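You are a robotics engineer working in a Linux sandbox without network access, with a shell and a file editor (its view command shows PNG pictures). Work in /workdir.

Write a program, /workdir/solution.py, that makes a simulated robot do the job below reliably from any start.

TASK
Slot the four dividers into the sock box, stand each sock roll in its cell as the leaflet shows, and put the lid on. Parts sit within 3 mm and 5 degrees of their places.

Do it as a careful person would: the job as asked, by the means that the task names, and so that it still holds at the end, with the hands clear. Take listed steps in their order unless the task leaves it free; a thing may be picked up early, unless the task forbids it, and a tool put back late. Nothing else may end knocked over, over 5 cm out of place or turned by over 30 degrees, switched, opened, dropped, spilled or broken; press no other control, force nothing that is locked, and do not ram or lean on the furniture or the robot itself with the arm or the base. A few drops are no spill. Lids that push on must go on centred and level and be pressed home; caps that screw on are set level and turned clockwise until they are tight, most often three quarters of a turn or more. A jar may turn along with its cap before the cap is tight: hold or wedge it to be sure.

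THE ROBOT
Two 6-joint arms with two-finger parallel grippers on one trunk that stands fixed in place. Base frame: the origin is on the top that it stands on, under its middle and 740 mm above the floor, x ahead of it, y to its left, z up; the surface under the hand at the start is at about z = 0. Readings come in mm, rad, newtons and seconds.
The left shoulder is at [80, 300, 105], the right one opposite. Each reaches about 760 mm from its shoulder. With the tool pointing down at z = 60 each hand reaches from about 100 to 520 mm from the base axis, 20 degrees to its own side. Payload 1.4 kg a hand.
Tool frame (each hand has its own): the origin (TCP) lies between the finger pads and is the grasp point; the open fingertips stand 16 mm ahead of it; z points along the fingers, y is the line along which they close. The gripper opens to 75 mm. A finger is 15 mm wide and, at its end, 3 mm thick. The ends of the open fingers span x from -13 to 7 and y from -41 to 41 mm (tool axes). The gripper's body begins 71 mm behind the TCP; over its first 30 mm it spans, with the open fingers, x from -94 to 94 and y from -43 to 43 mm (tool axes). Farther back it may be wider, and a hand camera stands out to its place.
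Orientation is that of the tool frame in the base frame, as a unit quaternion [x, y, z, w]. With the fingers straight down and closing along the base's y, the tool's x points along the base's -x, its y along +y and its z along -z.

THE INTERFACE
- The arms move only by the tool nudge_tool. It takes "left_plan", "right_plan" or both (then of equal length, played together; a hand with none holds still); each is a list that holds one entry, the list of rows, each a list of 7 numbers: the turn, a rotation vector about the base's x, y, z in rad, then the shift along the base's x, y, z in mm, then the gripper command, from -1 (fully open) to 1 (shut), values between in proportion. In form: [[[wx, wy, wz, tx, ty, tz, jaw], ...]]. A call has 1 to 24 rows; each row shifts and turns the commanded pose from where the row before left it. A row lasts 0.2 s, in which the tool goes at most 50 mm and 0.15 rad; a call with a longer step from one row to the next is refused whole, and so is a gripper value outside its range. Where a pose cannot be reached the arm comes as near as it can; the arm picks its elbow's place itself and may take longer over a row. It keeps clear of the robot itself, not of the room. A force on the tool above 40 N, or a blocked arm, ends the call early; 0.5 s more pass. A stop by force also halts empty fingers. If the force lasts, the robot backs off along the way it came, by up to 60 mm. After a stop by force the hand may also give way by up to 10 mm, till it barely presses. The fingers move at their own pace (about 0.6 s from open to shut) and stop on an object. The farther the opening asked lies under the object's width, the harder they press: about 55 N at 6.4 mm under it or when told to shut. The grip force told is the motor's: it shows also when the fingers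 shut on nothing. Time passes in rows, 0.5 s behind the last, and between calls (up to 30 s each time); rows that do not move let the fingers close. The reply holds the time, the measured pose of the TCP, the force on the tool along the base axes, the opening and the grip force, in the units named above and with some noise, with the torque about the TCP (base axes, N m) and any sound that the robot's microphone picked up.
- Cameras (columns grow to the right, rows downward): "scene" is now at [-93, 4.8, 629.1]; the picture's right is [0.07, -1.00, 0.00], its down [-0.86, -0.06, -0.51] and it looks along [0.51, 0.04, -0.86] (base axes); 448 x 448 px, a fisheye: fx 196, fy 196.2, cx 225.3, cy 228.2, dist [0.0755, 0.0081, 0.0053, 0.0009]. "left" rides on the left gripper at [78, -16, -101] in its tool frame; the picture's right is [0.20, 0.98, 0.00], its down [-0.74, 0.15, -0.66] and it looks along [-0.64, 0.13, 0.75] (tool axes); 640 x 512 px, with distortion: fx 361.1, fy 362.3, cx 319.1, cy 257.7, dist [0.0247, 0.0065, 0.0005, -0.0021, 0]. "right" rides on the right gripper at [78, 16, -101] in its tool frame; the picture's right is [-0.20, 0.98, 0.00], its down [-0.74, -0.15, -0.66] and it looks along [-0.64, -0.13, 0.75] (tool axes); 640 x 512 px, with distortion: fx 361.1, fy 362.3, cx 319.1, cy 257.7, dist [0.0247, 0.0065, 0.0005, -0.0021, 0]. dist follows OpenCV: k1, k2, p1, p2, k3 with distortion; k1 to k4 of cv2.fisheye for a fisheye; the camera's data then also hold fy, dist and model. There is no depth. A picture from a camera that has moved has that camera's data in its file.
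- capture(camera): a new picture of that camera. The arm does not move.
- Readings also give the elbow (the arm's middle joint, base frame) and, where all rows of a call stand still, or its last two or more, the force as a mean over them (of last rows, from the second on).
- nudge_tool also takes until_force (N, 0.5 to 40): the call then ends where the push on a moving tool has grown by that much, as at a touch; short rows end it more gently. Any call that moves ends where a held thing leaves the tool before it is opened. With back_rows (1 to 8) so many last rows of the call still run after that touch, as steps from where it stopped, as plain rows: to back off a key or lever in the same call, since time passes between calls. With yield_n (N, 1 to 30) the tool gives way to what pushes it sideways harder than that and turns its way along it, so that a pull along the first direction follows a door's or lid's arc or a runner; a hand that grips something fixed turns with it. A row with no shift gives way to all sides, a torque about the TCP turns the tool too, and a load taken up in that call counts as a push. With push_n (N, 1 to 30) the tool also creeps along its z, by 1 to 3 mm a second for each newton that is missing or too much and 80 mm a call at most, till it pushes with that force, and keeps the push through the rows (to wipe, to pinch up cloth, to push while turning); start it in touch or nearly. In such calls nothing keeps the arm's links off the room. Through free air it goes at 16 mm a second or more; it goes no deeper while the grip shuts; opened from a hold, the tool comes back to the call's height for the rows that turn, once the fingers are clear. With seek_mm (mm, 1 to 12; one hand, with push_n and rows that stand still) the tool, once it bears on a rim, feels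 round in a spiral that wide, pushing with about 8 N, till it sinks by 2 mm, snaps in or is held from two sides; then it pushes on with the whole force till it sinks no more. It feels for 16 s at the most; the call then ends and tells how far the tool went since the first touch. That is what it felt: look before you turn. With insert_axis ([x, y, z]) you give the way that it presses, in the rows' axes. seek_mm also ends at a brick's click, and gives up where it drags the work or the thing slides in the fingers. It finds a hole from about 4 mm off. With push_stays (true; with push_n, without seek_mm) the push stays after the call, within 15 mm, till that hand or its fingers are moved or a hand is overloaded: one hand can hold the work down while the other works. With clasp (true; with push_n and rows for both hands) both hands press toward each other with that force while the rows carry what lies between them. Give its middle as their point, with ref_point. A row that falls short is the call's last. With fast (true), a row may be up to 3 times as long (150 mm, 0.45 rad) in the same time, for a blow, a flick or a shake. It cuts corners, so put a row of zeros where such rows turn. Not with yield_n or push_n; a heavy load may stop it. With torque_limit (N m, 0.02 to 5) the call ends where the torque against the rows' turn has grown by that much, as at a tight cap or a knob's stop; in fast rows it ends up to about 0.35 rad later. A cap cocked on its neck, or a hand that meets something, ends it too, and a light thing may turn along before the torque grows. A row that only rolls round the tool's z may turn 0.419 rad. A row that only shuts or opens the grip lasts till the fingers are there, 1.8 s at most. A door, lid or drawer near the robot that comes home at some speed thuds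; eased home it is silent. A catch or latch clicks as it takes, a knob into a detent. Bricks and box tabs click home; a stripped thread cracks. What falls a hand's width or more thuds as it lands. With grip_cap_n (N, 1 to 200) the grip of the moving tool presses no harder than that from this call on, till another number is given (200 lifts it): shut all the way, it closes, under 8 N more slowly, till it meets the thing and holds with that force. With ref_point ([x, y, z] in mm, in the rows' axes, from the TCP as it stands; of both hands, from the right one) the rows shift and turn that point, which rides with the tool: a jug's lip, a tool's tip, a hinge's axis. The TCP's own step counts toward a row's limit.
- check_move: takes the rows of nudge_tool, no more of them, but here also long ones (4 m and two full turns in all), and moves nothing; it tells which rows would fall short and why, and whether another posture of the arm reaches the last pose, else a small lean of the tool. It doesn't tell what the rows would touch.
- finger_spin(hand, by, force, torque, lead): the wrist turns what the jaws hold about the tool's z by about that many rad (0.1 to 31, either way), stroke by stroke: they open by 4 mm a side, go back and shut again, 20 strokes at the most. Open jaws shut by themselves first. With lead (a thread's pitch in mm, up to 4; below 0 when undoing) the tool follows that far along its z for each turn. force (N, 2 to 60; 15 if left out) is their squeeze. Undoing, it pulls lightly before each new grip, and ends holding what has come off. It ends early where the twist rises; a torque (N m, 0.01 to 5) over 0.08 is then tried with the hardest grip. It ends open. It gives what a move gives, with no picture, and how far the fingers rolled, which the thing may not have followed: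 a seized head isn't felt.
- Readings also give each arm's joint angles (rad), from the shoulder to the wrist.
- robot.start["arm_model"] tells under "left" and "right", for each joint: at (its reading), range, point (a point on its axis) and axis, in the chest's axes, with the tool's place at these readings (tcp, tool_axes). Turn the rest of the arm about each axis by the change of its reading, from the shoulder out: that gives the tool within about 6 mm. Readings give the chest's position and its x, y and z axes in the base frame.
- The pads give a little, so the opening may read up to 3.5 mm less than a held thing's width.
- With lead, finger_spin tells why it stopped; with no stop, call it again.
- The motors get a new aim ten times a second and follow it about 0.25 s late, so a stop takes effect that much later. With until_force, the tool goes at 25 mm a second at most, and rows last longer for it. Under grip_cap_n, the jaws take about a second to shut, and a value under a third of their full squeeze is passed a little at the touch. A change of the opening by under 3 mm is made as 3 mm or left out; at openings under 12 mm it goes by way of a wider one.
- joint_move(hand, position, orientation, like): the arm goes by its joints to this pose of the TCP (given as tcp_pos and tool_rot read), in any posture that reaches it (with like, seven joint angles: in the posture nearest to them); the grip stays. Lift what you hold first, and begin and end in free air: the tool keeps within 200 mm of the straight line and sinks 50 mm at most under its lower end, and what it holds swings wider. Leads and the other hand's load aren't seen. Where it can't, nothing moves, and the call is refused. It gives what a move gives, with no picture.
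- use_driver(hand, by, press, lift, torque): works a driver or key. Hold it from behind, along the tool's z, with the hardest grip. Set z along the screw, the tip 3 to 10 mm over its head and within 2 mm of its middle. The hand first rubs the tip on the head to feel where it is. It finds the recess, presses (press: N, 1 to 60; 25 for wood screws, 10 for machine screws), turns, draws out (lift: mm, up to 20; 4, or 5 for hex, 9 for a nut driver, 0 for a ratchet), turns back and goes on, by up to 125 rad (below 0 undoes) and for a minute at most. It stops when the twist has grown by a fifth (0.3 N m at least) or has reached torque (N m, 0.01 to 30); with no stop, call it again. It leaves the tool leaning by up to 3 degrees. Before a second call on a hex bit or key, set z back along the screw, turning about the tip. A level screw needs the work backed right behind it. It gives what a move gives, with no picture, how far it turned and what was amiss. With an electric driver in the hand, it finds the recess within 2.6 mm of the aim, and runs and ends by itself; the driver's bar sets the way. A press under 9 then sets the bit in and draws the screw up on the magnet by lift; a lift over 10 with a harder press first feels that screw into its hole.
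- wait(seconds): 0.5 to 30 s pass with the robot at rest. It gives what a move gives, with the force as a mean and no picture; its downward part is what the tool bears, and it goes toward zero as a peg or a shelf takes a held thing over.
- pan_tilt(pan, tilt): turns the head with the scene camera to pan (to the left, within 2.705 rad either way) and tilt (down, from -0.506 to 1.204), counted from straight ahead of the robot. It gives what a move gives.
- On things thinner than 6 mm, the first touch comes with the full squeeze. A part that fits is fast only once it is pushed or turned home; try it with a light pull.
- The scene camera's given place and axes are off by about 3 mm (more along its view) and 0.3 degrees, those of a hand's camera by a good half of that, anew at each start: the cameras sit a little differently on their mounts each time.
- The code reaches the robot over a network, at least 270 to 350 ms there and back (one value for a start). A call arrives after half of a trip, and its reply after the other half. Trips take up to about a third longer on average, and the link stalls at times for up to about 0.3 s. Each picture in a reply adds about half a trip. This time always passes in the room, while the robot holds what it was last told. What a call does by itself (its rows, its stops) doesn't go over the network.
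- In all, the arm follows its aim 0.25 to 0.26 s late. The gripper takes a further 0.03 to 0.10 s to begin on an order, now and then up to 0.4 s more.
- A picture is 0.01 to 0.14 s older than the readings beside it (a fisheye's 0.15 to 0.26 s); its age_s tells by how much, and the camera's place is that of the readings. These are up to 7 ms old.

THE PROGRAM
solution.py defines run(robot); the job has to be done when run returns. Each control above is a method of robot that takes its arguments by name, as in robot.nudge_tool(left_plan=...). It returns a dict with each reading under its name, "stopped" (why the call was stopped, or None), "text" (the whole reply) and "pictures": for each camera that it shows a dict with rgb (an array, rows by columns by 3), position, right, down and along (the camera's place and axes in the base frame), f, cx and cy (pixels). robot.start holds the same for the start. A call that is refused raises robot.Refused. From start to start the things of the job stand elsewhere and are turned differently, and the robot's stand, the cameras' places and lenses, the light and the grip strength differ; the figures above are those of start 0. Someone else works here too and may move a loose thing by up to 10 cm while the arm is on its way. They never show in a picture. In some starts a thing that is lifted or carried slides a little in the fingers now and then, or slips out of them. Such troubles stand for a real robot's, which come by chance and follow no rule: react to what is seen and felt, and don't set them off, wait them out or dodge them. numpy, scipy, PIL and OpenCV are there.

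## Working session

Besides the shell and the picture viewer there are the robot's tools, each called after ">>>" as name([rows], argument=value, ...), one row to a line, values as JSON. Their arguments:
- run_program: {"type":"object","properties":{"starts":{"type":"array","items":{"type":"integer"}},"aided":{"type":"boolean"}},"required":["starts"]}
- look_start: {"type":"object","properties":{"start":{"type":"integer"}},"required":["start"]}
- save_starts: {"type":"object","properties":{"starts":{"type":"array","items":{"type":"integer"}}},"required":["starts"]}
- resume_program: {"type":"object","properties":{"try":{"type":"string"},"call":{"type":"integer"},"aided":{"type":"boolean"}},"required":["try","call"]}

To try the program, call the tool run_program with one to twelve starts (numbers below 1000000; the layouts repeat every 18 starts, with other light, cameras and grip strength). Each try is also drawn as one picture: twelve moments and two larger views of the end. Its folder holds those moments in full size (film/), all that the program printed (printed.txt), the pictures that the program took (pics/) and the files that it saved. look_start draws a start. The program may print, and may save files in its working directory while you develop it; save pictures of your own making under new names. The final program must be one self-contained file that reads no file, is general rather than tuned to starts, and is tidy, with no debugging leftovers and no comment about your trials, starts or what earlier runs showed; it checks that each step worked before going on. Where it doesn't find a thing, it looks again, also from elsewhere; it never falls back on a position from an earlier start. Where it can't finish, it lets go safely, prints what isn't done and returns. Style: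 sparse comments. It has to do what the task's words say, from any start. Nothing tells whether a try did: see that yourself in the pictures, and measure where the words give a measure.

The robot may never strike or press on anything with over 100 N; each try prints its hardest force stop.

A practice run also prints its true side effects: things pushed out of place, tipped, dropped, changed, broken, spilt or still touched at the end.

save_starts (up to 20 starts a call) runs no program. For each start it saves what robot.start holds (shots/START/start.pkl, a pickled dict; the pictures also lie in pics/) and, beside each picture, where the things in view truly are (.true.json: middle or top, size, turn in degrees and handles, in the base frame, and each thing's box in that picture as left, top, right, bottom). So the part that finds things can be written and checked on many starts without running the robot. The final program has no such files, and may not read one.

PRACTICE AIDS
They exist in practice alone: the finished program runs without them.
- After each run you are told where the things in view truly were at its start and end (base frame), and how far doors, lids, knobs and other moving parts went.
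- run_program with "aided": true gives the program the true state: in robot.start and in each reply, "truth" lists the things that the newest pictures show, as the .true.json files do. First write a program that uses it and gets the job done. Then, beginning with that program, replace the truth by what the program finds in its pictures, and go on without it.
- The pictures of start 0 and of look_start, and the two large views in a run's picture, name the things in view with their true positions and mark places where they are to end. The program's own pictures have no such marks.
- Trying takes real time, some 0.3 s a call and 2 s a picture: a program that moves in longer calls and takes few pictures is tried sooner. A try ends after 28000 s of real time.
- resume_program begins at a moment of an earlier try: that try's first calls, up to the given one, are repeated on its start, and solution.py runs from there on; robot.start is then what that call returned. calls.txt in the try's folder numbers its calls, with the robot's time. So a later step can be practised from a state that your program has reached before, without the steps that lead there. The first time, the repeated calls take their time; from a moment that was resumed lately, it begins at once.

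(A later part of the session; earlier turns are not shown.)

```bash
cd /workdir && cat src/a_geom.py src/b_arm.py
```

```text
"""Assembles the sock organiser: dividers, sock rolls, lid. Lengths are in mm, angles in rad."""
from contextlib import suppress

import cv2
import numpy as np
from scipy.ndimage import map_coordinates, maximum_filter, uniform_filter1d
from scipy.optimize import linear_sum_assignment
from scipy.signal import fftconvolve
from scipy.spatial.transform import Rotation as Rot

DEG = np.pi / 180
X, Y, Z = np.eye(3)
DOWN = np.diag([-1.0, 1.0, -1.0])

# The product's measures. The box's x runs from its label to its back, a divider's x along it.
BOX, WALL, RIM, FLOOR = np.array([116.0, 137.0]), 7.0, 80.0, 6.0
PITCH = np.array([74.0, 88.0])
LENGTH, THICK, TALL, CHAMFER = {'long': 258.0, 'short': 216.0}, {'long': 4.0, 'short': 3.5}, 48.0, 3.0
ROLL_R, ROLL_H, SPIRAL = 24.0, 64.0, 8.4
LID_BAR, LID_TOP, LID_PLUG, KNOB_R, KNOB_TOP = 19.0, 11.0, 5.0, 14.0, 35.0
SHEET, SHEET_LEAN, PANEL = np.array([420.0, 297.0]), 28.5 * DEG, np.array([0, -151.3, 64.5])


class Trouble(Exception):
    """A step did not work out."""


# ---------------------------------------------------------------- geometry

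def unit(v):
    v = np.asarray(v, float)
    return v / (np.linalg.norm(v, axis=-1, keepdims=True) + 1e-12)


def rot(v):
    return Rot.from_rotvec(v).as_matrix()


def rotvec(R):
    return Rot.from_matrix(R).as_rotvec()


def frame(p=(0, 0, 0), R=None):
    T = np.eye(4)
    T[:3, 3] = p
    if R is not None:
        T[:3, :3] = R
    return T


def upright(p, yaw=0.0):
    return frame(p, rot(Z * yaw))


def yaw_of(T):
    return np.arctan2(T[1, 0], T[0, 0])


def wrap(a, period=2 * np.pi):
    return (a + period / 2) % period - period / 2


def inv(T):
    return frame(-T[:3, :3].T @ T[:3, 3], T[:3, :3].T)


def apply(T, P):
    return np.asarray(P, float) @ T[:3, :3].T + T[:3, 3]


def shifted(T, d):
    return frame(T[:3, 3] + d, T[:3, :3])


def twist(d):
    return frame(d[3:], rot(d[:3]))


def untwist(T):
    return np.r_[rotvec(T[:3, :3]), T[:3, 3]]


def adjoint(T):
    """Carries a twist from the frame T into the frame in which T is given."""
    A = np.kron(np.eye(2), T[:3, :3])
    A[3:, :3] = np.cross(T[:3, 3], T[:3, :3].T).T
    return A


def spread(turn, shift):
    """Covariance of a twist, from deviations in degrees and mm."""
    return np.diag(np.r_[np.ones(3) * turn * DEG, np.ones(3) * shift] ** 2)


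def tool_at(p, yaw, lean=0.0):
    """Fingers down with the camera looking along yaw; lean tips them that way."""
    return frame(p, rot(Z * yaw) @ rot(-Y * lean) @ DOWN)


def grid(*axes):
    return np.stack(np.meshgrid(*axes, indexing='ij'), -1).reshape(-1, len(axes)).astype(float)


def ring(radius, z, n=16):
    a = np.arange(n) * 2 * np.pi / n
    return np.c_[radius * np.cos(a), radius * np.sin(a), np.full(n, z)]


class Kinematics:
    JOINTS = [0, 1, 3, 4, 5, 6]

    def __init__(self, model, chest):
        self.home = np.array(model['at'])[self.JOINTS]
        self.low, self.high = np.array(model['range'])[self.JOINTS].T
        self.point = np.array(model['point'])[self.JOINTS] + chest
        self.axis = unit(np.array(model['axis'])[self.JOINTS])
        self.tool = frame(model['tcp'] + chest, Rot.from_matrix(np.array(model['tool_axes']).T).as_matrix())
        self.base = self.point[0] * [1, 1, 0]
        self.cross = np.array([np.cross(a, np.eye(3)).T for a in self.axis])

    def chain(self, q):
        """Tool frames, joint points and joint axes for rows of joint angles."""
        d = np.atleast_2d(q) - self.home
        T = np.tile(np.eye(4), (len(d), 1, 1))
        points, axes = [], []
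        for j, K in enumerate(self.cross):
            points.append(T[:, :3, :3] @ self.point[j] + T[:, :3, 3])
            axes.append(T[:, :3, :3] @ self.axis[j])
            step = np.tile(np.eye(4), (len(d), 1, 1))
            step[:, :3, :3] += np.sin(d[:, j, None, None]) * K + (1 - np.cos(d[:, j, None, None])) * (K @ K)
            step[:, :3, 3] = self.point[j] - step[:, :3, :3] @ self.point[j]
            T = T @ step
        return T @ self.tool, np.stack(points, 1), np.stack(axes, 1)

    def pose(self, q):
        return self.chain(q)[0][0]

    def jacobian(self, q):
        """Twist of the tool in its own frame for each joint."""
        T, P, A = (a[0] for a in self.chain(q))
        return np.c_[A @ T[:3, :3], np.cross(A, T[:3, 3] - P) @ T[:3, :3]].T

    def solve(self, goals):
        """Joint angles for each tool frame; NaN where there are none."""
        goals = np.asarray(goals).reshape(-1, 4, 4)
        wrist = goals[:, :3, :3] @ apply(inv(self.tool), self.point[5]) + goals[:, :3, 3] - self.base
        ahead = self.tool[:3, 3] - self.base
        q = np.tile(self.home, (len(goals), 1))
        q[:, 0] += self.axis[0, 2] * (np.arctan2(wrist[:, 1], wrist[:, 0]) - np.arctan2(ahead[1], ahead[0]))
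        T, _, A = self.chain(q)
        q[:, 5] += np.arctan2((np.cross(T[:, :3, 1], goals[:, :3, 1]) * A[:, 5]).sum(1), (T[:, :3, 1] * goals[:, :3, 1]).sum(1))
        for _ in range(25):
            T, P, A = self.chain(q)
            e = np.c_[rotvec(goals[:, :3, :3] @ T[:, :3, :3].transpose(0, 2, 1)), (goals - T)[:, :3, 3] / 200]
            if np.abs(e).max() < 2e-5:
                break
            J = np.concatenate([A, np.cross(A, T[:, None, :3, 3] - P) / 200], 2)
            dq = np.linalg.solve(J @ J.transpose(0, 2, 1) + 1e-3 * np.eye(6), J @ e[..., None])[..., 0]
            q += dq * np.minimum(1, 0.4 / (np.abs(dq).max(1, keepdims=True) + 1e-9))
        q[:, 5] = wrap(q[:, 5])
        q[np.abs(e).max(1) > 1e-3] = np.nan
        return q

    def margin(self, q):
        """Least angle to a joint's end or to the stretched elbow."""
        m = np.minimum(q - self.low - [0, 0, 0.3, 0, 0, 0], self.high - q).min(-1)
        return np.where(np.isnan(m), -9.0, m)


# ---------------------------------------------------------------- arms

LINK = 45.0


class Solid:
    """A block about the frame T, widened by a radius."""

    def __init__(self, T, half, radius=0.0):
        self.T, self.back, self.half, self.radius = T, inv(T), np.array(half, float), radius

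    def hull(self):
        P = grid(*[[-1, 0, 1]] * 3) * self.half
        return apply(self.T, (P[:, None] + ring(self.radius, 0, 8)).reshape(-1, 3))

    def gap(self, P):
        d = np.abs(apply(self.back, P)) - self.half
        a, b, c = np.moveaxis(d, -1, 0)
        flat = np.hypot(np.maximum(a, 0), np.maximum(b, 0)) + np.minimum(np.maximum(a, b), 0) - self.radius
        return np.hypot(np.maximum(flat, 0), np.maximum(c, 0)) + np.minimum(np.maximum(flat, c), 0)


def block(T, half, height, radius=0.0):
    return Solid(T @ frame(Z * height / 2), [*half, height / 2], radius)


def post(p, radius, height):
    return block(frame([p[0], p[1], 0]), [0, 0], height, radius)


MAST = [Solid(frame([-83, 0, 305], rot(-Y * 0.32)), [17, 15, 270]), block(frame(), [36, 36], 70), post([0, 0], 52, 40)]
KEEP_OFF = [Solid(frame([-68, 0, 305], rot(-Y * 0.32)), [0, 0, 285], 32), block(frame([-4, 0, 0]), [41, 41], 80), post([-4, 0], 34, 112), post([0, 0], 57, 52)]


def link_points(P):
    """Points along the links, from the wrist to the shoulder."""
    return np.stack([P[:, 5], P[:, 4]] + [P[:, j] + s * (P[:, j - 1] - P[:, j]) for j in (3, 2) for s in np.arange(5) / 5] + [P[:, 1]], 1)


def hand_hulls(width):
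    """Convex parts of the hand that its camera sees, in the tool frame."""
    tip = [[9, 0, 17], [9, 3, 17], [-5, 0, 17], [-5, 3, 17]]
    knee = [[9, 0, -13], [9, 8, -13], [-26, 0, -10], [-26, 8, -13]]
    root = [[10, 28, -52], [10, 28, -72], [10, 0, -72], [-62, 0, -62], [-62, 28, -62]]
    parts = [(np.array(P) + [0, width / 2, 0]) * [1, s, 1] for s in (1, -1) for P in (tip + knee, knee + root)]
    return parts + [grid([-60, 10], np.array([-38, 28]) + width / 2, [-63, -75]), grid([-90, 8], [-46, 46], [-70, -85])]


def hand_balls(width, side):
    """Rows of x, y, z and radius that fill the hand, in the tool frame."""
    finger = np.array([[6.5, 1.5, 14.5, 1.5], [-2.5, 1.5, 14.5, 1.5], [5.5, 2.5, 2, 2.5], [-11, 2.5, 2, 2.5], [4, 3.8, -12, 3.8],
                       [-9, 3.8, -12, 3.8], [-22, 3.8, -12, 3.8], [1, 7, -26, 7], [-15, 7, -26, 7], [-30, 7, -28, 7],
                       [-2, 12, -45, 12], [-22, 12, -45, 12], [-42, 12, -48, 12], [-4, 14, -62, 14], [-48, 14, -62, 14]])
    finger[:, 1] += width / 2
    body = np.r_[np.c_[grid([-78, -52, -26, 0], [-30, 0, 30], [-86]), np.full(12, 17)], np.c_[grid([-90], [-40, 40], [-76, -96]), np.full(4, 6)]]
    return np.r_[finger, finger * [1, -1, 1, 1], body, [[78, -16 * side, -101, 22], [45, -10 * side, -112, 16]]]


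class Arm:
    # How far off may be: the joints' zeros, the tool's frame, the arm's foot, and each joint by its play.
    ERRORS = np.r_[np.array([0.5, 0.2, 0.5, 2, 2, 2, 0.3, 0.3, 0.3]) * DEG, 2, 2, 2, np.array([0.3, 1, 0.1]) * DEG, 7, 7, 2,
                   np.array([0.13, 0.13, 0.08, 0.16, 0.2, 0.1]) * DEG]
    SAG = 0.0019 * DEG  # of the shoulder, for each mm that the wrist stands out

    def __init__(self, robot, name, chest):
        self.robot, self.name, self.side = robot, name, 1 if name == 'left' else -1
        self.kin = Kinematics(robot.start['arm_model'][name], chest)
        self.read(robot.start)
        self.aim, self.sent, self.opening, self.adrift, self.calibrated = self.q, self.kin.pose(self.q), 75.0, False, False
        self.held, self.hold = None, None  # the thing in the fingers, and its frame in the tool's
        self.stand = [post(self.kin.base, 63, 120), block(frame(self.kin.base - Y * 50 * self.side), [47, 63], 50)]
        self.barred = []  # joint angles that the robot would not go to
        self.lag = np.array([[-2, -2, -4, -6, -7, -9], [2, 4, 2, 8, 7, 9]]) / 1000
        self.mount = inv(self.told) @ View(robot.start['pictures'][name]).T
        self.bias, self.doubt, self.seen_at = np.zeros(24), np.diag(self.ERRORS ** 2), self.q
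        self.raised = self.kin.solve([tool_at(self.kin.base + [r, 0, z], 0, lean * DEG) for r, z, lean in
                                      ((270, 195, 15), (350, 215, 28), (200, 190, 10), (300, 260, 40), (430, 230, 40))])

    def read(self, reply):
        """Takes the readings; the tool's pose is told more finely than the joints."""
        name = self.name
        q = np.array(reply[name + '_joint angles'])[Kinematics.JOINTS]
        self.told = frame(reply[name + '_tcp_pos'], Rot.from_quat(reply[name + '_tool_rot']).as_matrix())
        weight = np.array([1000, 1000, 1000, 8, 8, 8])
        J = self.kin.jacobian(q) * weight[:, None]
        self.q = q + np.linalg.solve(J.T @ J + 800 ** 2 * np.eye(6), J.T @ (weight * untwist(inv(self.kin.pose(q)) @ self.told)))
        self.reply, self.width, self.force = reply, reply[name + '_width'], np.array(reply[name + '_wrist_force'])

    def offset(self, q):
        wrist = self.kin.chain(np.nan_to_num(q))[1][:, 5] - self.kin.base
        return self.bias[:6] + self.bias[18:] + np.outer(self.SAG * np.hypot(wrist[:, 0], wrist[:, 1]), np.eye(6)[1])

    def foot(self):
        return frame(self.kin.base) @ twist(self.bias[12:18]) @ frame(-self.kin.base)

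    def chain(self, q):
        """True tool frames and joint points, as far as the camera has shown them."""
        T, P, _ = self.kin.chain(q + self.offset(q))
        return self.foot() @ T @ twist(self.bias[6:12]), apply(self.foot(), P)

    def pose(self, q=None):
        return self.chain(self.q if q is None else q)[0][0]

    def solve(self, goals):
        q = self.kin.solve(inv(self.foot()) @ np.asarray(goals) @ inv(twist(self.bias[6:12])))
        return q - self.offset(q - self.offset(q))

    def effect(self):
        """Twist of the camera for each error."""
        J = self.kin.jacobian(self.q)
        return adjoint(inv(self.mount)) @ np.c_[J, np.eye(6), adjoint(inv(self.pose()) @ frame(self.kin.base)), J]

    def camera(self):
        """The camera's frame and its covariance; the joints' play is known only near where it was last seen."""
        keep = np.r_[np.ones(18), np.full(6, np.exp(-np.linalg.norm(self.q - self.seen_at) / 0.5 - 0.05))]
        self.bias, self.seen_at = self.bias * keep, self.q
        self.doubt = self.doubt * np.outer(keep, keep) + np.diag((1 - keep ** 2) * self.ERRORS ** 2)
        return self.pose() @ self.mount, self.effect() @ self.doubt @ self.effect().T

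    def learn(self, error, C):
        """Takes in by what twist the camera was seen to be off."""
        H = self.effect()
        gain = self.doubt @ H.T @ np.linalg.inv(H @ self.doubt @ H.T + C)
        self.bias = self.bias + gain @ error
        self.doubt = self.doubt - gain @ H @ self.doubt

    def forget(self, T, C):
        """Allows for the frame T, which the arm goes by, to be off by the covariance C."""
        A = adjoint(shifted(T, -self.kin.base))
        self.doubt[12:18, 12:18] += A @ C @ A.T
        self.calibrated = False

    def centre(self, y):
        """Moves the tool's frame sideways to where the pads were seen to meet."""
        self.bias[10] += y
        self.mount, self.hold = shifted(self.mount, -Y * y), shifted(self.hold, -Y * y)

    def gaps(self, q, solids, width=None):
        """For rows of joint angles: the least gap of arm and load to the robot or the solids, and the height of hand and load."""
        def parts(T, P):
            return np.einsum('nij,kj->nki', T[:, :3, :3], balls[:, :3]) + T[:, None, :3, 3], link_points(P)

        def least(solids, hand, links):
            points, radii = np.concatenate([hand, links], 1), np.r_[balls[:, 3], np.full(links.shape[1], LINK)]
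            return [(solid.gap(points) - radii).min(1) for solid in solids]

        q, balls = np.nan_to_num(q), hand_balls(self.opening if width is None else width, self.side)
        if self.held:
            balls = np.r_[balls, np.c_[apply(self.hold, self.held.balls[:, :3]), self.held.balls[:, 3]]]
        hand, links = parts(*self.kin.chain(q)[:2])  # the robot keeps clear of itself by its readings
        own = np.linalg.norm(hand[:, :, None] - links[:, None, -6:], axis=3).min(2) - LINK - 7
        gaps = [(own - balls[:, 3]).min(1)] + least(self.stand, hand, links[:, :0]) + least(KEEP_OFF, hand, links)
        gaps += [150 * (np.linalg.norm(q - at, axis=1) - 0.15) for at in self.barred]
        hand, links = parts(*self.chain(q))
        gaps += [links[..., 2].min(1) - LINK] + least(solids, hand, links)
        return np.c_[np.min(gaps, 0), (hand[..., 2] - balls[:, 3]).min(1)]

    def body(self):
        """The arm as solids."""
        T, P = self.chain(self.q)
        links = [Solid(frame(p), [0, 0, LINK], LINK) for p in link_points(P)[0]]
        return links + self.stand + [Solid(T[0] @ frame([0, 0, -55]), [100, 60, 75])]

    def send(self, aims):
        """Plays a row for each of the aimed joint angles. The robot rounds rows, so what is cut off goes into the next."""
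        rows = []
        for T in self.kin.chain(aims)[0]:
            turn, shift = rotvec(T[:3, :3] @ self.sent[:3, :3].T).round(4), (T - self.sent)[:3, 3].round(1)
            self.sent = frame(self.sent[:3, 3] + shift, rot(turn) @ self.sent[:3, :3])
            rows.append([*turn.tolist(), *shift.tolist(), float(1 - self.opening / 37.5)])
        self.aim = aims[-1]
        for i in range(0, len(rows), 24):
            self.read(self.robot.nudge_tool(**{self.name + '_plan': [rows[i:i + 24]]}))
            if short := 'out of reach' in self.reply['text']:
                self.barred.append(aims[min(np.linalg.norm(aims - self.q, axis=1).argmin() + 1, len(aims) - 1)])
            if self.reply['stopped'] or short:
                self.aim, self.sent, self.adrift = self.q, self.kin.pose(self.q), True
                raise Trouble(f"{self.name} arm stopped: {self.reply['stopped'] or 'out of reach'}")
            if self.dropped():
                raise Trouble(f'the {self.held} has left the fingers')

    def dropped(self):
        return self.held and self.width < self.held.width / 2 - 0.5

    def steps(self, a, b, pace):
        """Joint angles from a to b, so close that the tool goes about pace mm from one to the next."""
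        T = self.kin.chain(np.linspace(a, b, 9))[0]
        way = np.linalg.norm(np.diff(T[:, :3, 3], axis=0), axis=1).max()
        turn = np.linalg.norm(rotvec(T[1:, :3, :3] @ T[:-1, :3, :3].transpose(0, 2, 1)), axis=1).max()
        return np.linspace(a, b, 1 + max(1, int(np.ceil(8 * max(way, 310 * turn) / pace))))[1:]

    def follow(self, path, pace=40.0, learn=0.2):
        """Follows joint angles, aiming past each by what friction holds the joint back."""
        aims, at, way = [self.aim], self.q, np.zeros(6)
        for q in path:
            go = np.abs(q - at) > 0.0007
            way = np.where(go, np.sign(q - at), way)
            aims += list(self.steps(aims[-1], np.where(go, q - np.where(way > 0, *self.lag), aims[-1]), pace))
            at = np.where(go, q, at)
        ease = [aims[-1] + (aims[-2] - aims[-1]) * s for s in (0.4, 0.1, 0, 0)]
        self.send(aims[1:-1] + ease)
        miss = np.clip(self.q - self.aim - np.where(way > 0, *self.lag), -0.006, 0.006) * (way != 0)
        self.lag += learn * miss * np.array([np.where(way > 0, 1, 0.3), np.where(way > 0, 0.3, 1)])

    def glide(self, goal, pace=15.0, learn=0.2):
        """Goes straight to a pose."""
        T = self.pose()
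        d = untwist(inv(T) @ goal)
        n = int(max(np.linalg.norm(d[3:]), 310 * np.linalg.norm(d[:3])) / pace * 1.1) + 1
        path = self.solve([T @ twist(d * (k + 1) / n) for k in range(n)])
        if self.kin.margin(path).min() < -0.01:
            raise Trouble(f'{self.name} arm cannot reach')
        self.follow(path, min(2 * pace + 6, 42), learn)

    def sink(self, goal, heights, give, learn=0.0):
        """Goes down to a pose by steps, till something holds it back by more than give; returns the height that is left."""
        left = heights[0]
        for height in heights:
            height = max(height, left - give - 1.5)
            self.glide(shifted(goal, Z * height), 3, learn)
            left = (self.pose() - goal)[2, 3]
            if left > height + give or self.force[2] > 25:
                break
        return left

    def settle(self, goal, point=(0, 0, 0), near=0.7, turn=0.006, tries=5):
        """Creeps to a pose; the big joints make up, at the point, for steps that are too fine for the wrist."""
        for _ in range(tries):
            e = untwist(inv(self.pose()) @ goal)
            off = e[3:] + np.cross(e[:3], point)
            if np.linalg.norm(off) < near and np.linalg.norm(e[:3]) < turn:
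                break
            J = self.kin.jacobian(self.q)
            dq = np.linalg.solve(J, e)
            dq[3:] *= np.abs(dq[3:]) > 0.6 * turn
            J = J[3:] + np.cross(J[:3].T, point).T
            dq[:3] = np.linalg.solve(J[:, :3], off - J[:, 3:] @ dq[3:])
            self.follow([self.q + np.clip(dq, -0.1, 0.1)], 8, 0.4)

    def way_up(self, T, height, back=0.0):
        """Joint angles that rise from a pose; they tip the tool and draw it in no more than the reach asks for."""
        radial = (T[:3, 3] - self.kin.base) * [1, 1, 0]
        out, behind, draw = unit(radial), unit(np.cross(Z, T[:3, 1])), np.clip(0.75 * (np.linalg.norm(radial) - 250), -75, 150)
        for tip in sorted(np.arange(-21, 31, 3) * DEG, key=abs):
            q = self.solve([frame(T[:3, 3] + Z * height * s + (behind * back - out * tip * draw) * s ** 2,
                                  rot(np.cross(out, Z) * tip * s ** 2) @ T[:3, :3]) for s in np.linspace(0, 1, 7)])
            if self.kin.margin(q).min() > 0.02:
                return q
        raise Trouble(f'{self.name} arm cannot reach')

    def rise(self, height=95.0):
        """Goes up till hand and load are that high."""
        missing = height - self.gaps([self.q], [])[0, 1]
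        if missing > 3:
            self.follow(self.way_up(self.pose(), missing)[1:], 20)

    def travel(self, goal, solids):
        """Goes to joint angles above the rolls, by way of raised poses or a random search where the straight way is blocked."""
        start, known = self.q, {}
        ends = self.gaps([start, goal], solids) - 2

        def free(a, b, gain=45):
            if (key := (a.tobytes(), b.tobytes(), gain)) not in known:
                q = self.steps(a, b, 10)
                need = np.minimum(*(end + np.outer(np.linalg.norm(q - at, axis=1), [gain, 45]) for end, at in zip(ends, (start, goal))))
                known[key] = (self.gaps(q, solids) >= np.minimum(need, [15, 15 + ROLL_H])).all()
            return known[key]

        def vias(raised, *ends):
            return [np.r_[a[0], raised[1:5], b[5]] for a, b in ends]

        middle, ways = (start + goal) / 2, [[]]
        for q in self.raised:
            ways += [vias(q, (a, a)) for a in (middle, start, goal)]
            ways += [vias(q, (start, start), (goal, goal)), vias(q, (start, start), (start, goal), (goal, goal)),
                     vias(q, (start, start), (goal, start), (goal, goal)), vias(q, (start, start), (start, 0 * q), (goal, 0 * q), (goal, goal))]
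            ways += [vias(q, (start, start)) + vias(p, (goal, goal)) for p in self.raised]
        ways = sorted(([start, *way, goal] for way in ways), key=lambda way: np.linalg.norm(np.diff(way, axis=0), axis=1).sum())
        way = next((way[1:] for way in ways if all(free(a, b) for a, b in zip(way, way[1:]))), None)
        self.follow(way or self.search(start, goal, lambda a, b: free(a, b, 8)))
        if self.adrift:
            with suppress(self.robot.Refused):
                self.read(self.robot.joint_move(hand=self.name, position=self.sent[:3, 3].tolist(), like=self.reply[self.name + '_joint angles'],
                                                orientation=Rot.from_matrix(self.sent[:3, :3]).as_quat().tolist()))
                self.adrift = False

    def search(self, start, goal, free):
        """A way between joint angles: trees of free steps grow from both ends till they meet."""
        def nearest(tree, q):
            return min(tree, key=lambda way: np.linalg.norm(way[-1] - q))

        trees, rng = ([[start]], [[goal]]), np.random.default_rng(0)
        for k in range(3000):
            target = np.clip(rng.normal((start + goal) / 2, np.abs(start - goal) / 2 + 0.4), self.kin.low + [0.1, 0.1, 0.4, 0.1, 0.1, 0.1], self.kin.high - 0.1)
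            way = nearest(trees[k % 2], target)
            q = way[-1] + unit(target - way[-1]) * min(0.35, np.linalg.norm(target - way[-1]))
            if self.pose(q)[2, 2] < -0.6 and free(way[-1], q):
                trees[k % 2].append(way + [q])
                other = nearest(trees[1 - k % 2], q)
                if free(q, other[-1]):
                    way, short = (way + [q] + other[::-1])[::-1 if k % 2 else 1], []
                    while len(way) > 1:
                        way = way[next((i for i in range(len(way) - 1, 1, -1) if free(way[0], way[i])), 1):]
                        short.append(way[0])
                    return short
        raise Trouble(f'no free way for the {self.name} arm')

    def grip(self, opening):
        """The fingers shake the arm toward its aim, so the aim is first brought to where it stands."""
        self.send([self.q - self.lag.mean(0)] * 2)
        self.opening = opening
        self.send([self.aim] * 3)

    def look(self, picture, table):
        view = View(picture, table)
        view.T, view.C = self.camera()
        for P in hand_hulls(self.width):
            view.hide(apply(inv(self.mount), P), 6)
        return view

    def fix(self, view, model, T):
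        """Corrects the arm's pose and the view's by a thing that stands at T."""
        A = adjoint(inv(view.T) @ T)
        back = np.linalg.inv(A)
        fit = Fit(view, model, T, back @ view.C @ back.T + spread(0.15, 0.7), 50 if view.C[2, 2] > DEG ** 2 / 4 else 25)
        if fit.hits >= 25 and fit.share > 0.55 and fit.strain < 45:
            C = np.linalg.inv(fit.H + np.linalg.inv(spread(30, 300)))
            self.learn(-A @ C @ fit.pull, A @ (C + spread(0.05, 0.2)) @ A.T)
            view.T, view.C = self.pose() @ self.mount, self.effect() @ self.doubt @ self.effect().T
            fit.good = True
        return fit
```

```bash
cd /workdir && cat src/c_view.py src/e_things.py src/z_run.py
```

```text
# ---------------------------------------------------------------- pictures

class View:
    """A picture with its lens; T is the camera's frame."""

    def __init__(self, picture, table=100.0):
        self.rgb = cv2.GaussianBlur(np.asarray(picture['rgb'], np.float32), (0, 0), 0.6) + 4
        self.size = np.array(self.rgb.shape[1::-1])
        self.f, self.c = np.array([picture['f'], picture.get('fy', picture['f'])]), np.array([picture['cx'], picture['cy']])
        self.k = np.r_[picture.get('dist', []), np.zeros(5)]
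        self.fisheye = picture.get('model') == 'fisheye'
        self.T = frame(picture['position'], Rot.from_matrix(np.array([picture[a] for a in ('right', 'down', 'along')]).T).as_matrix())
        self.free = np.ones(self.rgb.shape[:2], np.uint8)
        self.balance(table)

    def balance(self, table):
        """Measures colours against the table's: tone holds the logs of brightness, red to green and blue to green."""
        r, g, b = np.moveaxis(self.rgb / np.float32(table), -1, 0)
        self.light = (r + g + 0.5 * b) / 2.5
        self.channels = np.stack([r - b, self.light, 4 * r - 5.8 * g + 1.8 * b], -1)
        self.tone = np.log(np.stack([np.cbrt(r * g * b), r / g, b / g], -1))
        warm = self.tone[..., 1] - self.tone[..., 2]
        self.wood = np.clip((warm - 0.25) / 0.25, 0, 1) * (self.tone[..., 1] < 0.75 * warm) * (self.tone[..., 1] > 0.1)

    def pixels(self, P):
        """Pixels of points in the camera's frame."""
        x, y, z = np.moveaxis(P, -1, 0)
        k = self.k
        if self.fisheye:
            r = np.hypot(x, y) + 1e-9
            t = np.minimum(np.arctan2(r, z), 1.5)
            s = t * np.polyval([*k[3::-1], 1], t * t) / r
            return np.stack([x * s, y * s], -1) * self.f + self.c
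        z = np.maximum(z, 0.3 * np.hypot(x, y) + 1e-6)
        x, y = x / z, y / z
        r2 = x * x + y * y
        s = np.polyval([k[4], k[1], k[0], 1], np.minimum(r2, 2))
        return np.stack([x * s + 2 * k[2] * x * y + k[3] * (r2 + 2 * x * x), y * s + 2 * k[3] * x * y + k[2] * (r2 + 2 * y * y)], -1) * self.f + self.c

    def project(self, P):
        return self.pixels(apply(inv(self.T), P))

    def at(self, image, uv):
        flat = uv.reshape(-1, uv.shape[-2], 2).astype(np.float32)
        return cv2.remap(image, flat, None, cv2.INTER_LINEAR).reshape(uv.shape[:-1] + image.shape[2:])

    def sample(self, image, P):
        """An image's values at points of the room, and whether these are in sight."""
        uv = self.project(P)
        return self.at(image, uv), self.at(self.free, uv) > 0

    def hide(self, P, pad=3):
        """Marks the outline of points in the camera's frame as covered."""
        if not self.fisheye:
            a, b = P[P[:, 2] > 5, None], P[P[:, 2] <= 5]
            P = np.r_[a[:, 0], (a + (b - a) * (a[..., 2:] - 5) / (a[..., 2:] - b[:, 2:])).reshape(-1, 3)]
            if not len(P):
                return
            area, P = cv2.intersectConvexConvex(cv2.convexHull(np.float32(P[:, :2] / P[:, 2:])), np.float32([[-1, -1], [1, -1], [1, 1], [-1, 1]]))
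            if area <= 0:
                return
            P = np.c_[P[:, 0], np.ones(len(P))]
        hull = cv2.convexHull(self.pixels(P).round().astype(np.int32))
        cv2.fillConvexPoly(self.free, hull, 0)
        cv2.polylines(self.free, [hull], True, 0, 2 * pad + 1)

    def cover(self, solids, pad=1):
        for solid in solids:
            self.hide(apply(inv(self.T), solid.hull()), pad)


WARM, LIGHT, RED, ANY = range(4)  # oak is the warmest thing in sight, walnut the reddest


def edge(a, b, side, channel, step=5.0, weight=1.0):
    """Rows of point, tangent, the side on which the channel is higher, that channel and a weight."""
    a, b = np.asarray(a, float), np.asarray(b, float)
    n = max(1, round(np.linalg.norm(b - a) / step))
    return np.c_[a + np.outer((np.arange(n) + 0.5) / n, b - a), np.tile([*unit(b - a), *side, channel, weight], (n, 1))]


def sides(half):
    """Outward normal, tangent, distance and half length of a rectangle's sides."""
    return [(s * u, t, a, b) for u, t, (a, b) in ((X, Y, half), (Y, X, half[::-1])) for s in (1, -1)]


def profiles(view, E, T, reach):
    """Contrast across each edge point in sight, and how its pixel moves across the edge with a twist of T."""
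    P = apply(T, E[:, :3])
    uv = view.pixels(P)
    keep = (P[:, 2] > 20) & (uv > 3).all(1) & (uv < view.size - 4).all(1)
    E, P, uv = E[keep], P[keep], uv[keep]
    if not len(E):
        return E, uv, np.zeros((0, 2 * reach + 1)), np.zeros(0, bool), np.zeros((0, 6))
    t = unit(view.pixels(P + E[:, 3:6] @ T[:3, :3].T) - uv)
    n = t @ [[0, 1], [-1, 0]]
    n *= np.where(((view.pixels(P + E[:, 6:9] @ T[:3, :3].T) - uv) * n).sum(1) < 0, -1, 1)[:, None]
    across = uv[:, None] + np.arange(-reach - 1, reach + 2)[:, None] * n[:, None]
    value = sum(view.at(view.channels, across + s * t[:, None]) for s in (-2, 0, 2)) / 3
    g = (value[:, 2:] - value[:, :-2]) / (uniform_filter1d(value[..., 1], 9, axis=1)[:, 1:-1, None] + 0.1)
    g = np.choose(E[:, 9:10].astype(int), [*np.moveaxis(g, 2, 0), np.linalg.norm(g[..., :2], axis=2)])
    free = view.at(view.free, across[:, 1:-1]) > 0
    J = np.stack([((view.pixels(apply(T @ twist(d), E[:, :3])) - uv) * n).sum(1) / d.sum() for d in np.diag([1e-4] * 3 + [0.02] * 3)], 1)
    return E, uv, g * free, free.all(1), J


class Fit:
    """Fits a model's edges, from the frame T with the covariance C; model(eye) lists the edges seen from eye."""

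    def __init__(self, view, model, T, C, search=50):
        self.T, self.C, self.hits, self.share, self.strain, self.good = T, C, 0, 0.0, 0.0, False
        start, prior, d = inv(view.T) @ T, np.linalg.inv(C), np.zeros(6)

        def look(reach):
            T = start @ twist(d)
            return profiles(view, model(inv(T)[:3, 3]), T, reach)

        if search:
            E, _, g, _, J = look(search)
            if len(E) < 8:
                return
            rng, S, strength = np.random.default_rng(0), 1.5 * C, np.tanh(np.maximum(g, 0) / 0.1).astype(np.float32)
            for blur in np.geomspace(max(search / 8, 1.5), 1, 8):
                soft = cv2.GaussianBlur(strength, (0, 1), blur) * np.sqrt(blur) * E[:, 10:11]
                D = rng.multivariate_normal(d, S, 1200, method='cholesky')
                k = np.clip((D @ J.T).round().astype(int) + search, 0, 2 * search)
                best = D[np.argsort(0.5 * ((D @ prior) * D).sum(1) - soft[np.arange(len(E)), k].sum(1))[:60]]
                d, S = best[:20].mean(0), 1.3 * np.cov(best.T) + 1e-4 * C
        for reach in (2, 2, 2) if view.fisheye else (6, 4, 3, 3, 2):
            E, uv, g, free, J = look(reach + 1)
            if free.sum() < 8:
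                return
            k = 1 + np.argmax(g[:, 1:-1] * np.exp(-0.25 * np.linspace(-1, 1, 2 * reach + 1) ** 2), 1)
            a, b, c = (g[np.arange(len(g)), k + i] for i in (-1, 0, 1))
            good = free & (b > 0.025) & (b >= np.maximum(a, c))
            off = k - reach - 1 + np.clip(0.5 * (a - c) / np.minimum(a - 2 * b + c, -1e-6), -0.5, 0.5)
            step = np.zeros(6)
            for _ in range(6):
                w = good * E[:, 10] * np.minimum(b / 0.1, 1) ** 2 / (1 + ((off - J @ step) / (0.3 * reach)) ** 2) ** 2 / 0.8 ** 2
                H = J.T @ (J * w[:, None])
                step = np.linalg.solve(H + prior, J.T @ (w * off) - prior @ d)
            d = untwist(twist(d) @ twist(step))
        self.edges, self.uv, self.free, self.hit = E, uv, free, good & (np.abs(off - J @ step) < 1)
        self.T, self.C, self.d, self.H = T @ twist(d), np.linalg.inv(H + prior), d, H
        self.pull = (H + prior) @ d
        self.hits, self.share, self.strain = self.hit.sum(), self.hit.sum() / free.sum(), d @ prior @ d


# ---------------------------------------------------------------- the parts

PAD = frame([2, 0, -5])  # the tool's frame from the middle of its pads


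def border(T, bar, height):
    """The four sides of a frame as big as the box."""
    return [block(T @ frame(u * (a - bar / 2)), np.abs(u * bar / 2 + t * b)[:2], height) for u, t, a, b in sides(BOX)]


class Part:
    """A part at the frame T. Once it is in the box, seat is the frame in the box's at which it belongs."""
    lift, symmetry = 90, 2

    def __init__(self, name, T):
        self.name, self.T, self.seat, self.checked = name, T, None, False

    def __str__(self):
        return f'{self.name} {type(self).__name__.lower()}'

    def turned(self, T):
        return [T @ upright([0, 0, 0], 2 * np.pi * k / self.symmetry) for k in range(self.symmetry)]


class Divider(Part):
    width, opening, leans = 4.0, 15.0, range(0, 31, 5)

    def __init__(self, kind, T):
        super().__init__(kind, T)
        self.half, self.edges = LENGTH[kind] / 2, divider_edges(kind)
        self.balls = np.c_[grid(np.linspace(3 - self.half, self.half - 3, 15), [0], [3, TALL - 3]), np.full(30, 3)]

    def solids(self):
        return [block(self.T, [self.half, self.width / 2], TALL)]

    def grasps(self, lean, final):
        """Costs and frames of the tool. For the final move, the camera has to see the end behind the fingers."""
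        ends = (60, 48, 42, 36) if final else self.half + np.array([0, -30, 30])
        return [(abs(end - ends[0]) / 5, upright([0, 0, 0], yaw) @ tool_at([end - self.half, 0, TALL - 14], 0, lean) @ PAD)
                for yaw in (0, np.pi) for end in ends]


class Roll(Part):
    width, opening, leans, symmetry = 2 * ROLL_R, 62.0, range(0, 56, 5), 24
    balls = np.r_[np.c_[ring(ROLL_R - 4, 4, 8), np.full(8, 4)], [[0, 0, ROLL_H / 2, ROLL_R]]]
    tones, score = (), 0.0

    def solids(self):
        return [block(self.T, [0, 0], ROLL_H, ROLL_R)]

    def grasps(self, lean, final):
        return [(cost, tool_at([0, 0, ROLL_H - depth], yaw, lean) @ PAD) for cost, depth in ((0, 15), (20, 6)) for yaw in np.arange(0, 360, 15) * DEG]


class Lid(Part):
    width, opening, leans, lift = 2 * KNOB_R, 54.0, range(0, 46, 5), 30
    balls = np.c_[outline(BOX - 5, 5, 25), np.full(len(outline(BOX - 5, 5, 25)), 6)]
    edges = staticmethod(lid_edges)

    def solids(self):
        return [block(self.T, BOX, LID_TOP), block(self.T, [0, 0], KNOB_TOP, KNOB_R)]

    def grasps(self, lean, final):
        return [(0, tool_at([0, 0, KNOB_TOP - 6], yaw, lean) @ PAD) for yaw in np.arange(0, 360, 10) * DEG]


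def run(robot):
    job = Job(robot)
    if job.attempt(job.read_leaflet):
        rolls = [(Roll, name, cell) for name, cell in zip(job.plan, CELLS)]
        for step in SLOTS + rolls + rolls + [COVER]:
            if not job.attempt(job.assemble, *step) and (job.left.held or not job.seated(step[2])):
                break
    for arm in job.arms:
        job.withdraw(arm)
    undone = [str(kind(name, place)) for kind, name, place in SLOTS + [(Roll, *r) for r in zip(job.plan or SOCKS, CELLS)] + [COVER]
              if not (job.seated(place) and job.seated(place).checked)]
    print('Not done: ' + ', '.join(undone) if undone else 'The box is filled and shut.')
```

```bash
cd /workdir && cat src/d_find.py
```

```text
# ---------------------------------------------------------------- finding things

# Tones of the socks, as View.tone measures them.
SOCKS = {'black': (-0.8, 0.02, 0.02), 'grey': (-0.02, 0.01, 0.0), 'white': (0.45, 0.03, -0.04),
         'blue': (-0.31, -0.28, 0.43), 'green': (-0.41, -0.4, -0.34), 'teal': (-0.27, -0.62, 0.01),
         'red': (-0.41, 0.79, -0.04), 'yellow': (0.0, 0.17, -0.87), 'pink': (0.22, 0.38, 0.11)}
MAP_X, MAP_Y = np.arange(-240, 960, 4.0), np.arange(-640, 1000, 4.0)
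MAP = grid(MAP_X, MAP_Y).reshape(len(MAP_X), len(MAP_Y), 2)


def level(P, z):
    return np.concatenate([P[..., :2], np.full(P.shape[:-1] + (1,), z)], -1)


def outline(half, z, step=12.0):
    return np.concatenate([edge(u * a - t * b + z * Z, u * a + t * b + z * Z, u, 0, step)[:, :3] for u, t, a, b in sides(half)])


def match(view, image, inside, outside, yaws=(0.0,), hidden=0.5):
    """For each yaw, a map of the table: the image's mean at a shape's inside points less that at its outside points."""
    points = np.r_[inside, outside]
    weights = np.r_[np.full(len(inside), 1 / len(inside)), np.full(len(outside), -1 / len(outside))]
    half = int(np.linalg.norm(points[:, :2], axis=1).max() / 4) + 1
    score = np.zeros((len(yaws), *MAP.shape[:2]), np.float32)
    for z in np.unique(points[:, 2]):
        value, free = view.sample(image, level(MAP, z))
        plane, on = np.float32((value - hidden) * free), points[:, 2] == z
        for k, yaw in enumerate(yaws):
            kernel = np.zeros((2 * half + 1,) * 2, np.float32)
            np.add.at(kernel, tuple(((points[on] @ rot(Z * yaw).T)[:, :2] / 4).round().astype(int).T + half), weights[on])
            score[k] += cv2.filter2D(plane, -1, kernel, borderType=cv2.BORDER_CONSTANT)
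    return score


def best_match(score, yaws):
    k, i, j = np.unravel_index(score.argmax(), score.shape)
    return upright([*MAP[i, j], 0], yaws[k]), score.max()


def flat(turn, shift, rise=0.5):
    """Covariance for a thing that stands on the table."""
    return np.diag(np.array([0.1 * DEG, 0.1 * DEG, turn * DEG, shift, shift, rise]) ** 2)


def levelled(T, z=0.0):
    return upright([T[0, 3], T[1, 3], z], yaw_of(T))


def box_outline(eye):
    return np.concatenate([edge(u * a - t * (b - 5) + Z * z, u * a + t * (b - 5) + Z * z, -u, WARM, 8)
                           for u, t, a, b in sides(BOX) for z in [RIM if eye @ u < a else 0]])


def find_box(view):
    yaws = np.arange(-90, 90, 4) * DEG
    T, score = best_match(match(view, view.wood, np.r_[outline(BOX - 7, 0), outline(BOX - 7, RIM), outline(BOX / 2, RIM)],
                                np.r_[outline(BOX + 45, 0), outline(BOX + 25, RIM)], yaws), yaws)
    fit = Fit(view, box_outline, T, flat(3, 8), 8)
    if score > 0.4 and fit.share > 0.5:
        T = levelled(fit.T)
        return T if T[:3, 0] @ T[:3, 3] > 0 else T @ upright([0, 0, 0], np.pi)


def frame_edges(eye, bar, z):
    """Both borders of the lit top of a wooden frame as big as the box."""
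    return np.concatenate([edge(u * (a - d) - t * (b - d - 3) + Z * z, u * (a - d) + t * (b - d - 3) + Z * z, u * s, channel)
                           for u, t, a, b in sides(BOX) for d, s, channel in ((0, -1, WARM if eye @ u < a else LIGHT), (bar, 1, LIGHT))])


def box_edges(eye):
    return frame_edges(eye, WALL, RIM)


def lid_edges(eye):
    """The lid's frame has its origin under the plug. Of the knob, its foot shows and the far side of its top."""
    def arc(radius, z, angles, channel, weight):
        P = ring(radius, z, 36)[angles] @ rot(Z * np.arctan2(eye[1], eye[0])).T
        return [edge(a, b, -level(a, 0), channel, weight=weight) for a, b in zip(P, P[1:])]

    return np.concatenate([frame_edges(eye, LID_BAR, LID_TOP), *arc(9, LID_TOP - 1, range(-7, 8), WARM, 1),
                           *arc(KNOB_R - 0.8, KNOB_TOP - 0.8, range(13, 24), ANY, 0.5)])


def find_lid(view):
    yaws = np.arange(-90, 90, 3) * DEG
    T, score = best_match(match(view, view.wood, outline(BOX - LID_BAR / 2, LID_TOP),
                                np.r_[outline(BOX - 35, LID_TOP), outline(BOX + 14, LID_TOP)], yaws), yaws)
    fit = Fit(view, lid_edges, T, flat(2, 5), 4)
    if score > 0.35 and fit.share > 0.4:
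        return levelled(fit.T)


def sheet_edges(eye):
    """The leaflet's frame has its origin at the middle of its lower edge, z up the sheet and y to its left."""
    w, h = SHEET[0] / 2, SHEET[1]
    return np.r_[edge(-Y * w, Y * w, Z, LIGHT), edge(Z * h - Y * w, Z * h + Y * w, -Z, LIGHT),
                 edge(Y * w, Y * w + Z * h, -Y, LIGHT), edge(-Y * w, Z * h - Y * w, Y, LIGHT)]


def find_sheet(view, box):
    lean = frame(R=rot(Y * SHEET_LEAN))
    inside = apply(lean, np.r_[grid([0], np.arange(-200, 201, 20), [9]), grid([0], [-203, 203], [40, 80, 120])])
    outside = np.r_[grid([-12], np.arange(-200, 201, 20), [0]), apply(lean, grid([0], [-222, 222], [9, 40, 80, 120]))]
    yaws = yaw_of(box) + np.arange(-40, 41, 2) * DEG
    score = match(view, np.clip((view.light - 1.1) / 0.4, 0, 1) * (view.wood < 0.5), inside, outside, yaws)
    T, score = best_match(score * (apply(inv(box), level(MAP, 0))[..., 0] > BOX[0]), yaws)
    C = adjoint(inv(lean)) @ flat(1.5, 5) @ adjoint(inv(lean)).T + np.diag([0, 2 * DEG, 0, 0, 0, 0]) ** 2
    fit = Fit(view, sheet_edges, T @ lean, C, 6)
    if score > 0.4:
        return fit.T


def spirals(view, T, reach):
    """Centres, scores and tones of the socks' spirals in the plane of T, the best first."""
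    x, y = np.mgrid[-19:20, -19:20]
    r, angle = np.hypot(x, y), np.arctan2(y, x)
    window = np.clip((18 - r) / 3, 0, 1) * np.clip(r / 3, 0, 1)
    window /= window.sum()
    wave = np.exp(1j * (r * 2 * np.pi / SPIRAL - angle))
    sectors = window * np.maximum(np.cos(angle - np.arange(8)[:, None, None] * np.pi / 4), 0) ** 2 * 4
    axis = np.arange(-reach - 19, reach + 20)
    tone, free = view.sample(view.tone, apply(T, grid(axis, axis, [0])).reshape(len(axis), len(axis), 3))
    detail = np.clip(tone[..., 0] - cv2.GaussianBlur(tone[..., 0], (0, 0), 2.5), -0.15, 0.15) * free
    power, seen = (fftconvolve(a, window, 'valid') for a in (detail ** 2, free * 1.0))
    answer = fftconvolve(detail, (window * wave)[::-1, ::-1], 'valid')
    score = np.abs(answer) / np.sqrt(power + 0.015 ** 2) * (seen > 0.8)
    found = []
    for i, j in np.argwhere((score == maximum_filter(score, 35)) & (score > 0.3)):
        if min(i, j) > 0 and max(i, j) < 2 * reach:
            patch = np.s_[i:i + 39, j:j + 39]
            fine = [0.5 * (a - c) / (a - 2 * b + c) for a, b, c in (score[i - 1:i + 2, j], score[i, j - 1:j + 2])]
            match = (sectors * detail[patch] * (wave * np.conj(answer[i, j])).real).sum((1, 2)) / abs(answer[i, j])
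            even = np.sort(match / np.sqrt((sectors * detail[patch] ** 2).sum((1, 2)) + 0.015 ** 2))[:4].mean()
            if even > 0.2:
                found.append((apply(T, np.r_[np.array([i, j]) - reach + fine, 0]), even, np.median(tone[patch][(r < 17) & free[patch]], 0)))
    return sorted(found, key=lambda f: -f[1])


def tone_gap(tone, name):
    """How far a tone lies from a sock's, in standard deviations."""
    want = np.array(SOCKS[name])
    return np.linalg.norm((tone - want) / np.r_[0.2, np.full(2, 0.04 + 0.1 * np.linalg.norm(want[1:]))], axis=-1)


def table_top(view, limit, known):
    """A map of the table: the hull of its grey within a limiting map, and of what is known to stand on it."""
    tone, free = view.sample(view.tone, level(MAP, 0))
    grey = np.uint8((np.abs(tone) < [0.3, 0.05, 0.05]).all(-1) & free & limit)
    _, label, stats, _ = cv2.connectedComponentsWithStats(cv2.erode(grey, np.ones((7, 7))))
    hull = cv2.convexHull(cv2.findNonZero(np.uint8((label == 1 + stats[1:, 4].argmax()) | known)))
    return cv2.erode(cv2.fillConvexPoly(np.zeros_like(grey), hull, 1), np.ones((5, 5))) > 0


def roll_hints(view):
    """A map of how likely the scene picture makes a roll. Grey shows by its shaded foot, white by its top."""
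    shade, maps = view.tone[..., 0], []
    plain = (np.abs(view.tone[..., 1:]) < 0.09).all(-1)
    bare = plain & (np.abs(shade + 0.12) < 0.33)
    for name, tone in SOCKS.items():
        if name == 'grey':
            around = cv2.medianBlur(np.uint8(np.clip(128 + 100 * shade, 0, 255)), 31) / 100 - 1.28
            like = np.clip(cv2.GaussianBlur(np.abs(shade - around), (0, 0), 1.5) / 0.15, 0, 1) * plain * (np.abs(shade + 0.2) < 0.45)
        else:
            lit = view.tone + np.clip(tone[0] - shade, 0, 0.1 if name == 'white' else 0.7)[..., None] * X
            like = np.clip(3.5 - tone_gap(lit, name), 0, 1) * ~bare
        heights = {'grey': (-8, 12), 'white': (52, 64)}.get(name, (4, 32, 60))
        inside, outside = np.concatenate([ring(r, z, 8) for r in (8, 17) for z in heights]), np.r_[ring(42, heights[0]), ring(42, heights[-1])]
        maps.append(match(view, np.float32(np.maximum(like, 0.15 * ~bare)), inside, outside, hidden=0.2)[0])
    return np.max(maps, 0)


def rack_hints(view):
    """A map of how much wood stands about each place."""
    return match(view, view.wood, np.concatenate([ring(r, TALL / 2, r // 3) for r in (30, 60, 90, 120)]), ring(220, 0, 40), hidden=0)[0]


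def divider_edges(kind, held=False, above=-1.0):
    """The divider's frame has its origin at the middle of its lower edge."""
    x, y, c, channel = LENGTH[kind] / 2, THICK[kind] / 2, CHAMFER, ANY if held else WARM if kind == 'long' else RED
    corners = np.array([[x - c, 0, TALL], [c - x, 0, TALL], [-x, 0, TALL - c], [-x, 0, c], [c - x, 0, 0], [x - c, 0, 0], [x, 0, c], [x, 0, TALL - c]])
    ahead = np.roll(corners, -1, 0)
    normals = unit(np.cross(Y, ahead - corners))

    def model(eye):
        E, seen = [], ((eye - corners) * normals).sum(1) > 0
        for k, (a, b, n) in enumerate(zip(corners, ahead, normals)):
            if held or n[2] > -0.5:
                for t in (Y, -Y):
                    if seen[k] != (eye @ t > y):
                        E.append(edge(a + t * y, b + t * y, -n - t, channel, 3))
                    elif seen[k] and n[2] > 0.9:
                        E.append(edge(a + t * y, b + t * y, -t, LIGHT, 3))
            if seen[k] != seen[k - 1]:
                E.append(edge(a - Y / 2, a + Y / 2, -n - normals[k - 1], channel, weight=4))
            elif seen[k] and abs(a[0]) == x:
                E.append(edge(a - Y / 2, a + Y / 2, Z, LIGHT, weight=3))
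        E = np.concatenate(E)
        return E[E[:, 2] > above - 0.5]
    return model


def find_dividers(views, T, clear):
    """Kinds and frames of the dividers that stand about the frame T, roughly along its x, where clear(points) holds."""
    along, across, slopes = np.arange(-260, 261, 2.0), np.arange(-220, 221.0), np.arange(-0.5, 0.5, 0.008)
    ridges, tones = [], []
    for z in TALL + np.array([0, 4, 8]):
        P = apply(T, grid(along, across, [z])).reshape(len(along), len(across), 3)
        total = count = tone = 0
        for view in views:
            value, free = view.sample(view.channels, P)
            value = cv2.GaussianBlur(value, (0, 0), 0.7, sigmaY=1.5)
            beside = np.maximum(np.roll(value, 4, 1), np.roll(value, -4, 1))
            ridge = (value - beside)[..., [WARM, RED]].max(-1) / (value[..., LIGHT] + 0.2)
            free = cv2.erode(np.uint8(free), np.ones((3, 9)))
            total += free * (np.clip(ridge / 0.12, 0, 1) * (value[..., WARM] > 0.2 * value[..., LIGHT]) * clear(P) - 0.35)
            count, tone = count + free, tone + value * free[..., None]
        ridges.append(np.float32(total / np.maximum(count, 1)))
        tones.append(tone)
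    found = []
    while len(found) < 6:
        best = (0,)
        for k, ridge in enumerate(ridges):
            for slope in slopes:
                straight = cv2.warpAffine(ridge, np.array([[1, 2 * slope, along[0] * slope], [0, 1, 0]]), ridge.shape[::-1], flags=17)
                sums = np.cumsum(straight, 0)
                sums = sums[110:] - sums[:-110]
                i, j = np.unravel_index(sums.argmax(), sums.shape)
                best = max(best, (sums[i, j], k, slope, i, j))
        if best[0] < 20:
            break
        _, k, slope, i, j = best
        line = np.arange(len(along)), np.clip(j + along * slope, 0, len(across) - 1).round().astype(int)
        tone = (tones[k][line] * np.maximum(ridges[k][line], 0)[:, None])[i:i + 110].sum(0)
        kind = 'short' if tone[RED] > tone[WARM] else 'long'
        n = round(LENGTH[kind] / 2 / np.hypot(1, slope))
        sums = np.convolve(ridges[k][line], np.ones(n), 'same')
        x = np.average(along, weights=np.exp(sums - sums.max()))
        found.append((kind, T @ upright([x, across[j] + x * slope, 4 * k], np.arctan(slope))))
        for ridge in ridges:
            ridge[(np.abs(across - across[j] - along[:, None] * slope) < 16) & (np.abs(along - x) < n + 30)[:, None]] = -0.35
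    return found


def read_panel(view, sheet):
    """The leaflet's view from above: names of the rolls by cell, back row first and from the left."""
    fit = Fit(view, sheet_edges, sheet, spread(2, 8), 40)
    discs = PANEL + grid([0], [0], [24.5, 0, -24.5])[:, None] + grid([0], [29.3, 0, -29.3], [0])
    tone, free = view.sample(view.tone, apply(fit.T, discs.reshape(9, 1, 3) + ring(5.5, 0)[:, ::-1]))
    tone = np.median(tone, 1) - [np.median(tone[..., 0]) + 0.15, 0.05, -0.08]
    cost = np.array([tone_gap(tone / 0.65, name) for name in SOCKS]).T
    cells, names = linear_sum_assignment(cost ** 2)
    if fit.share > 0.5 and free.all() and cost[cells, names].max() < 5:
        return [list(SOCKS)[k] for k in names]
```

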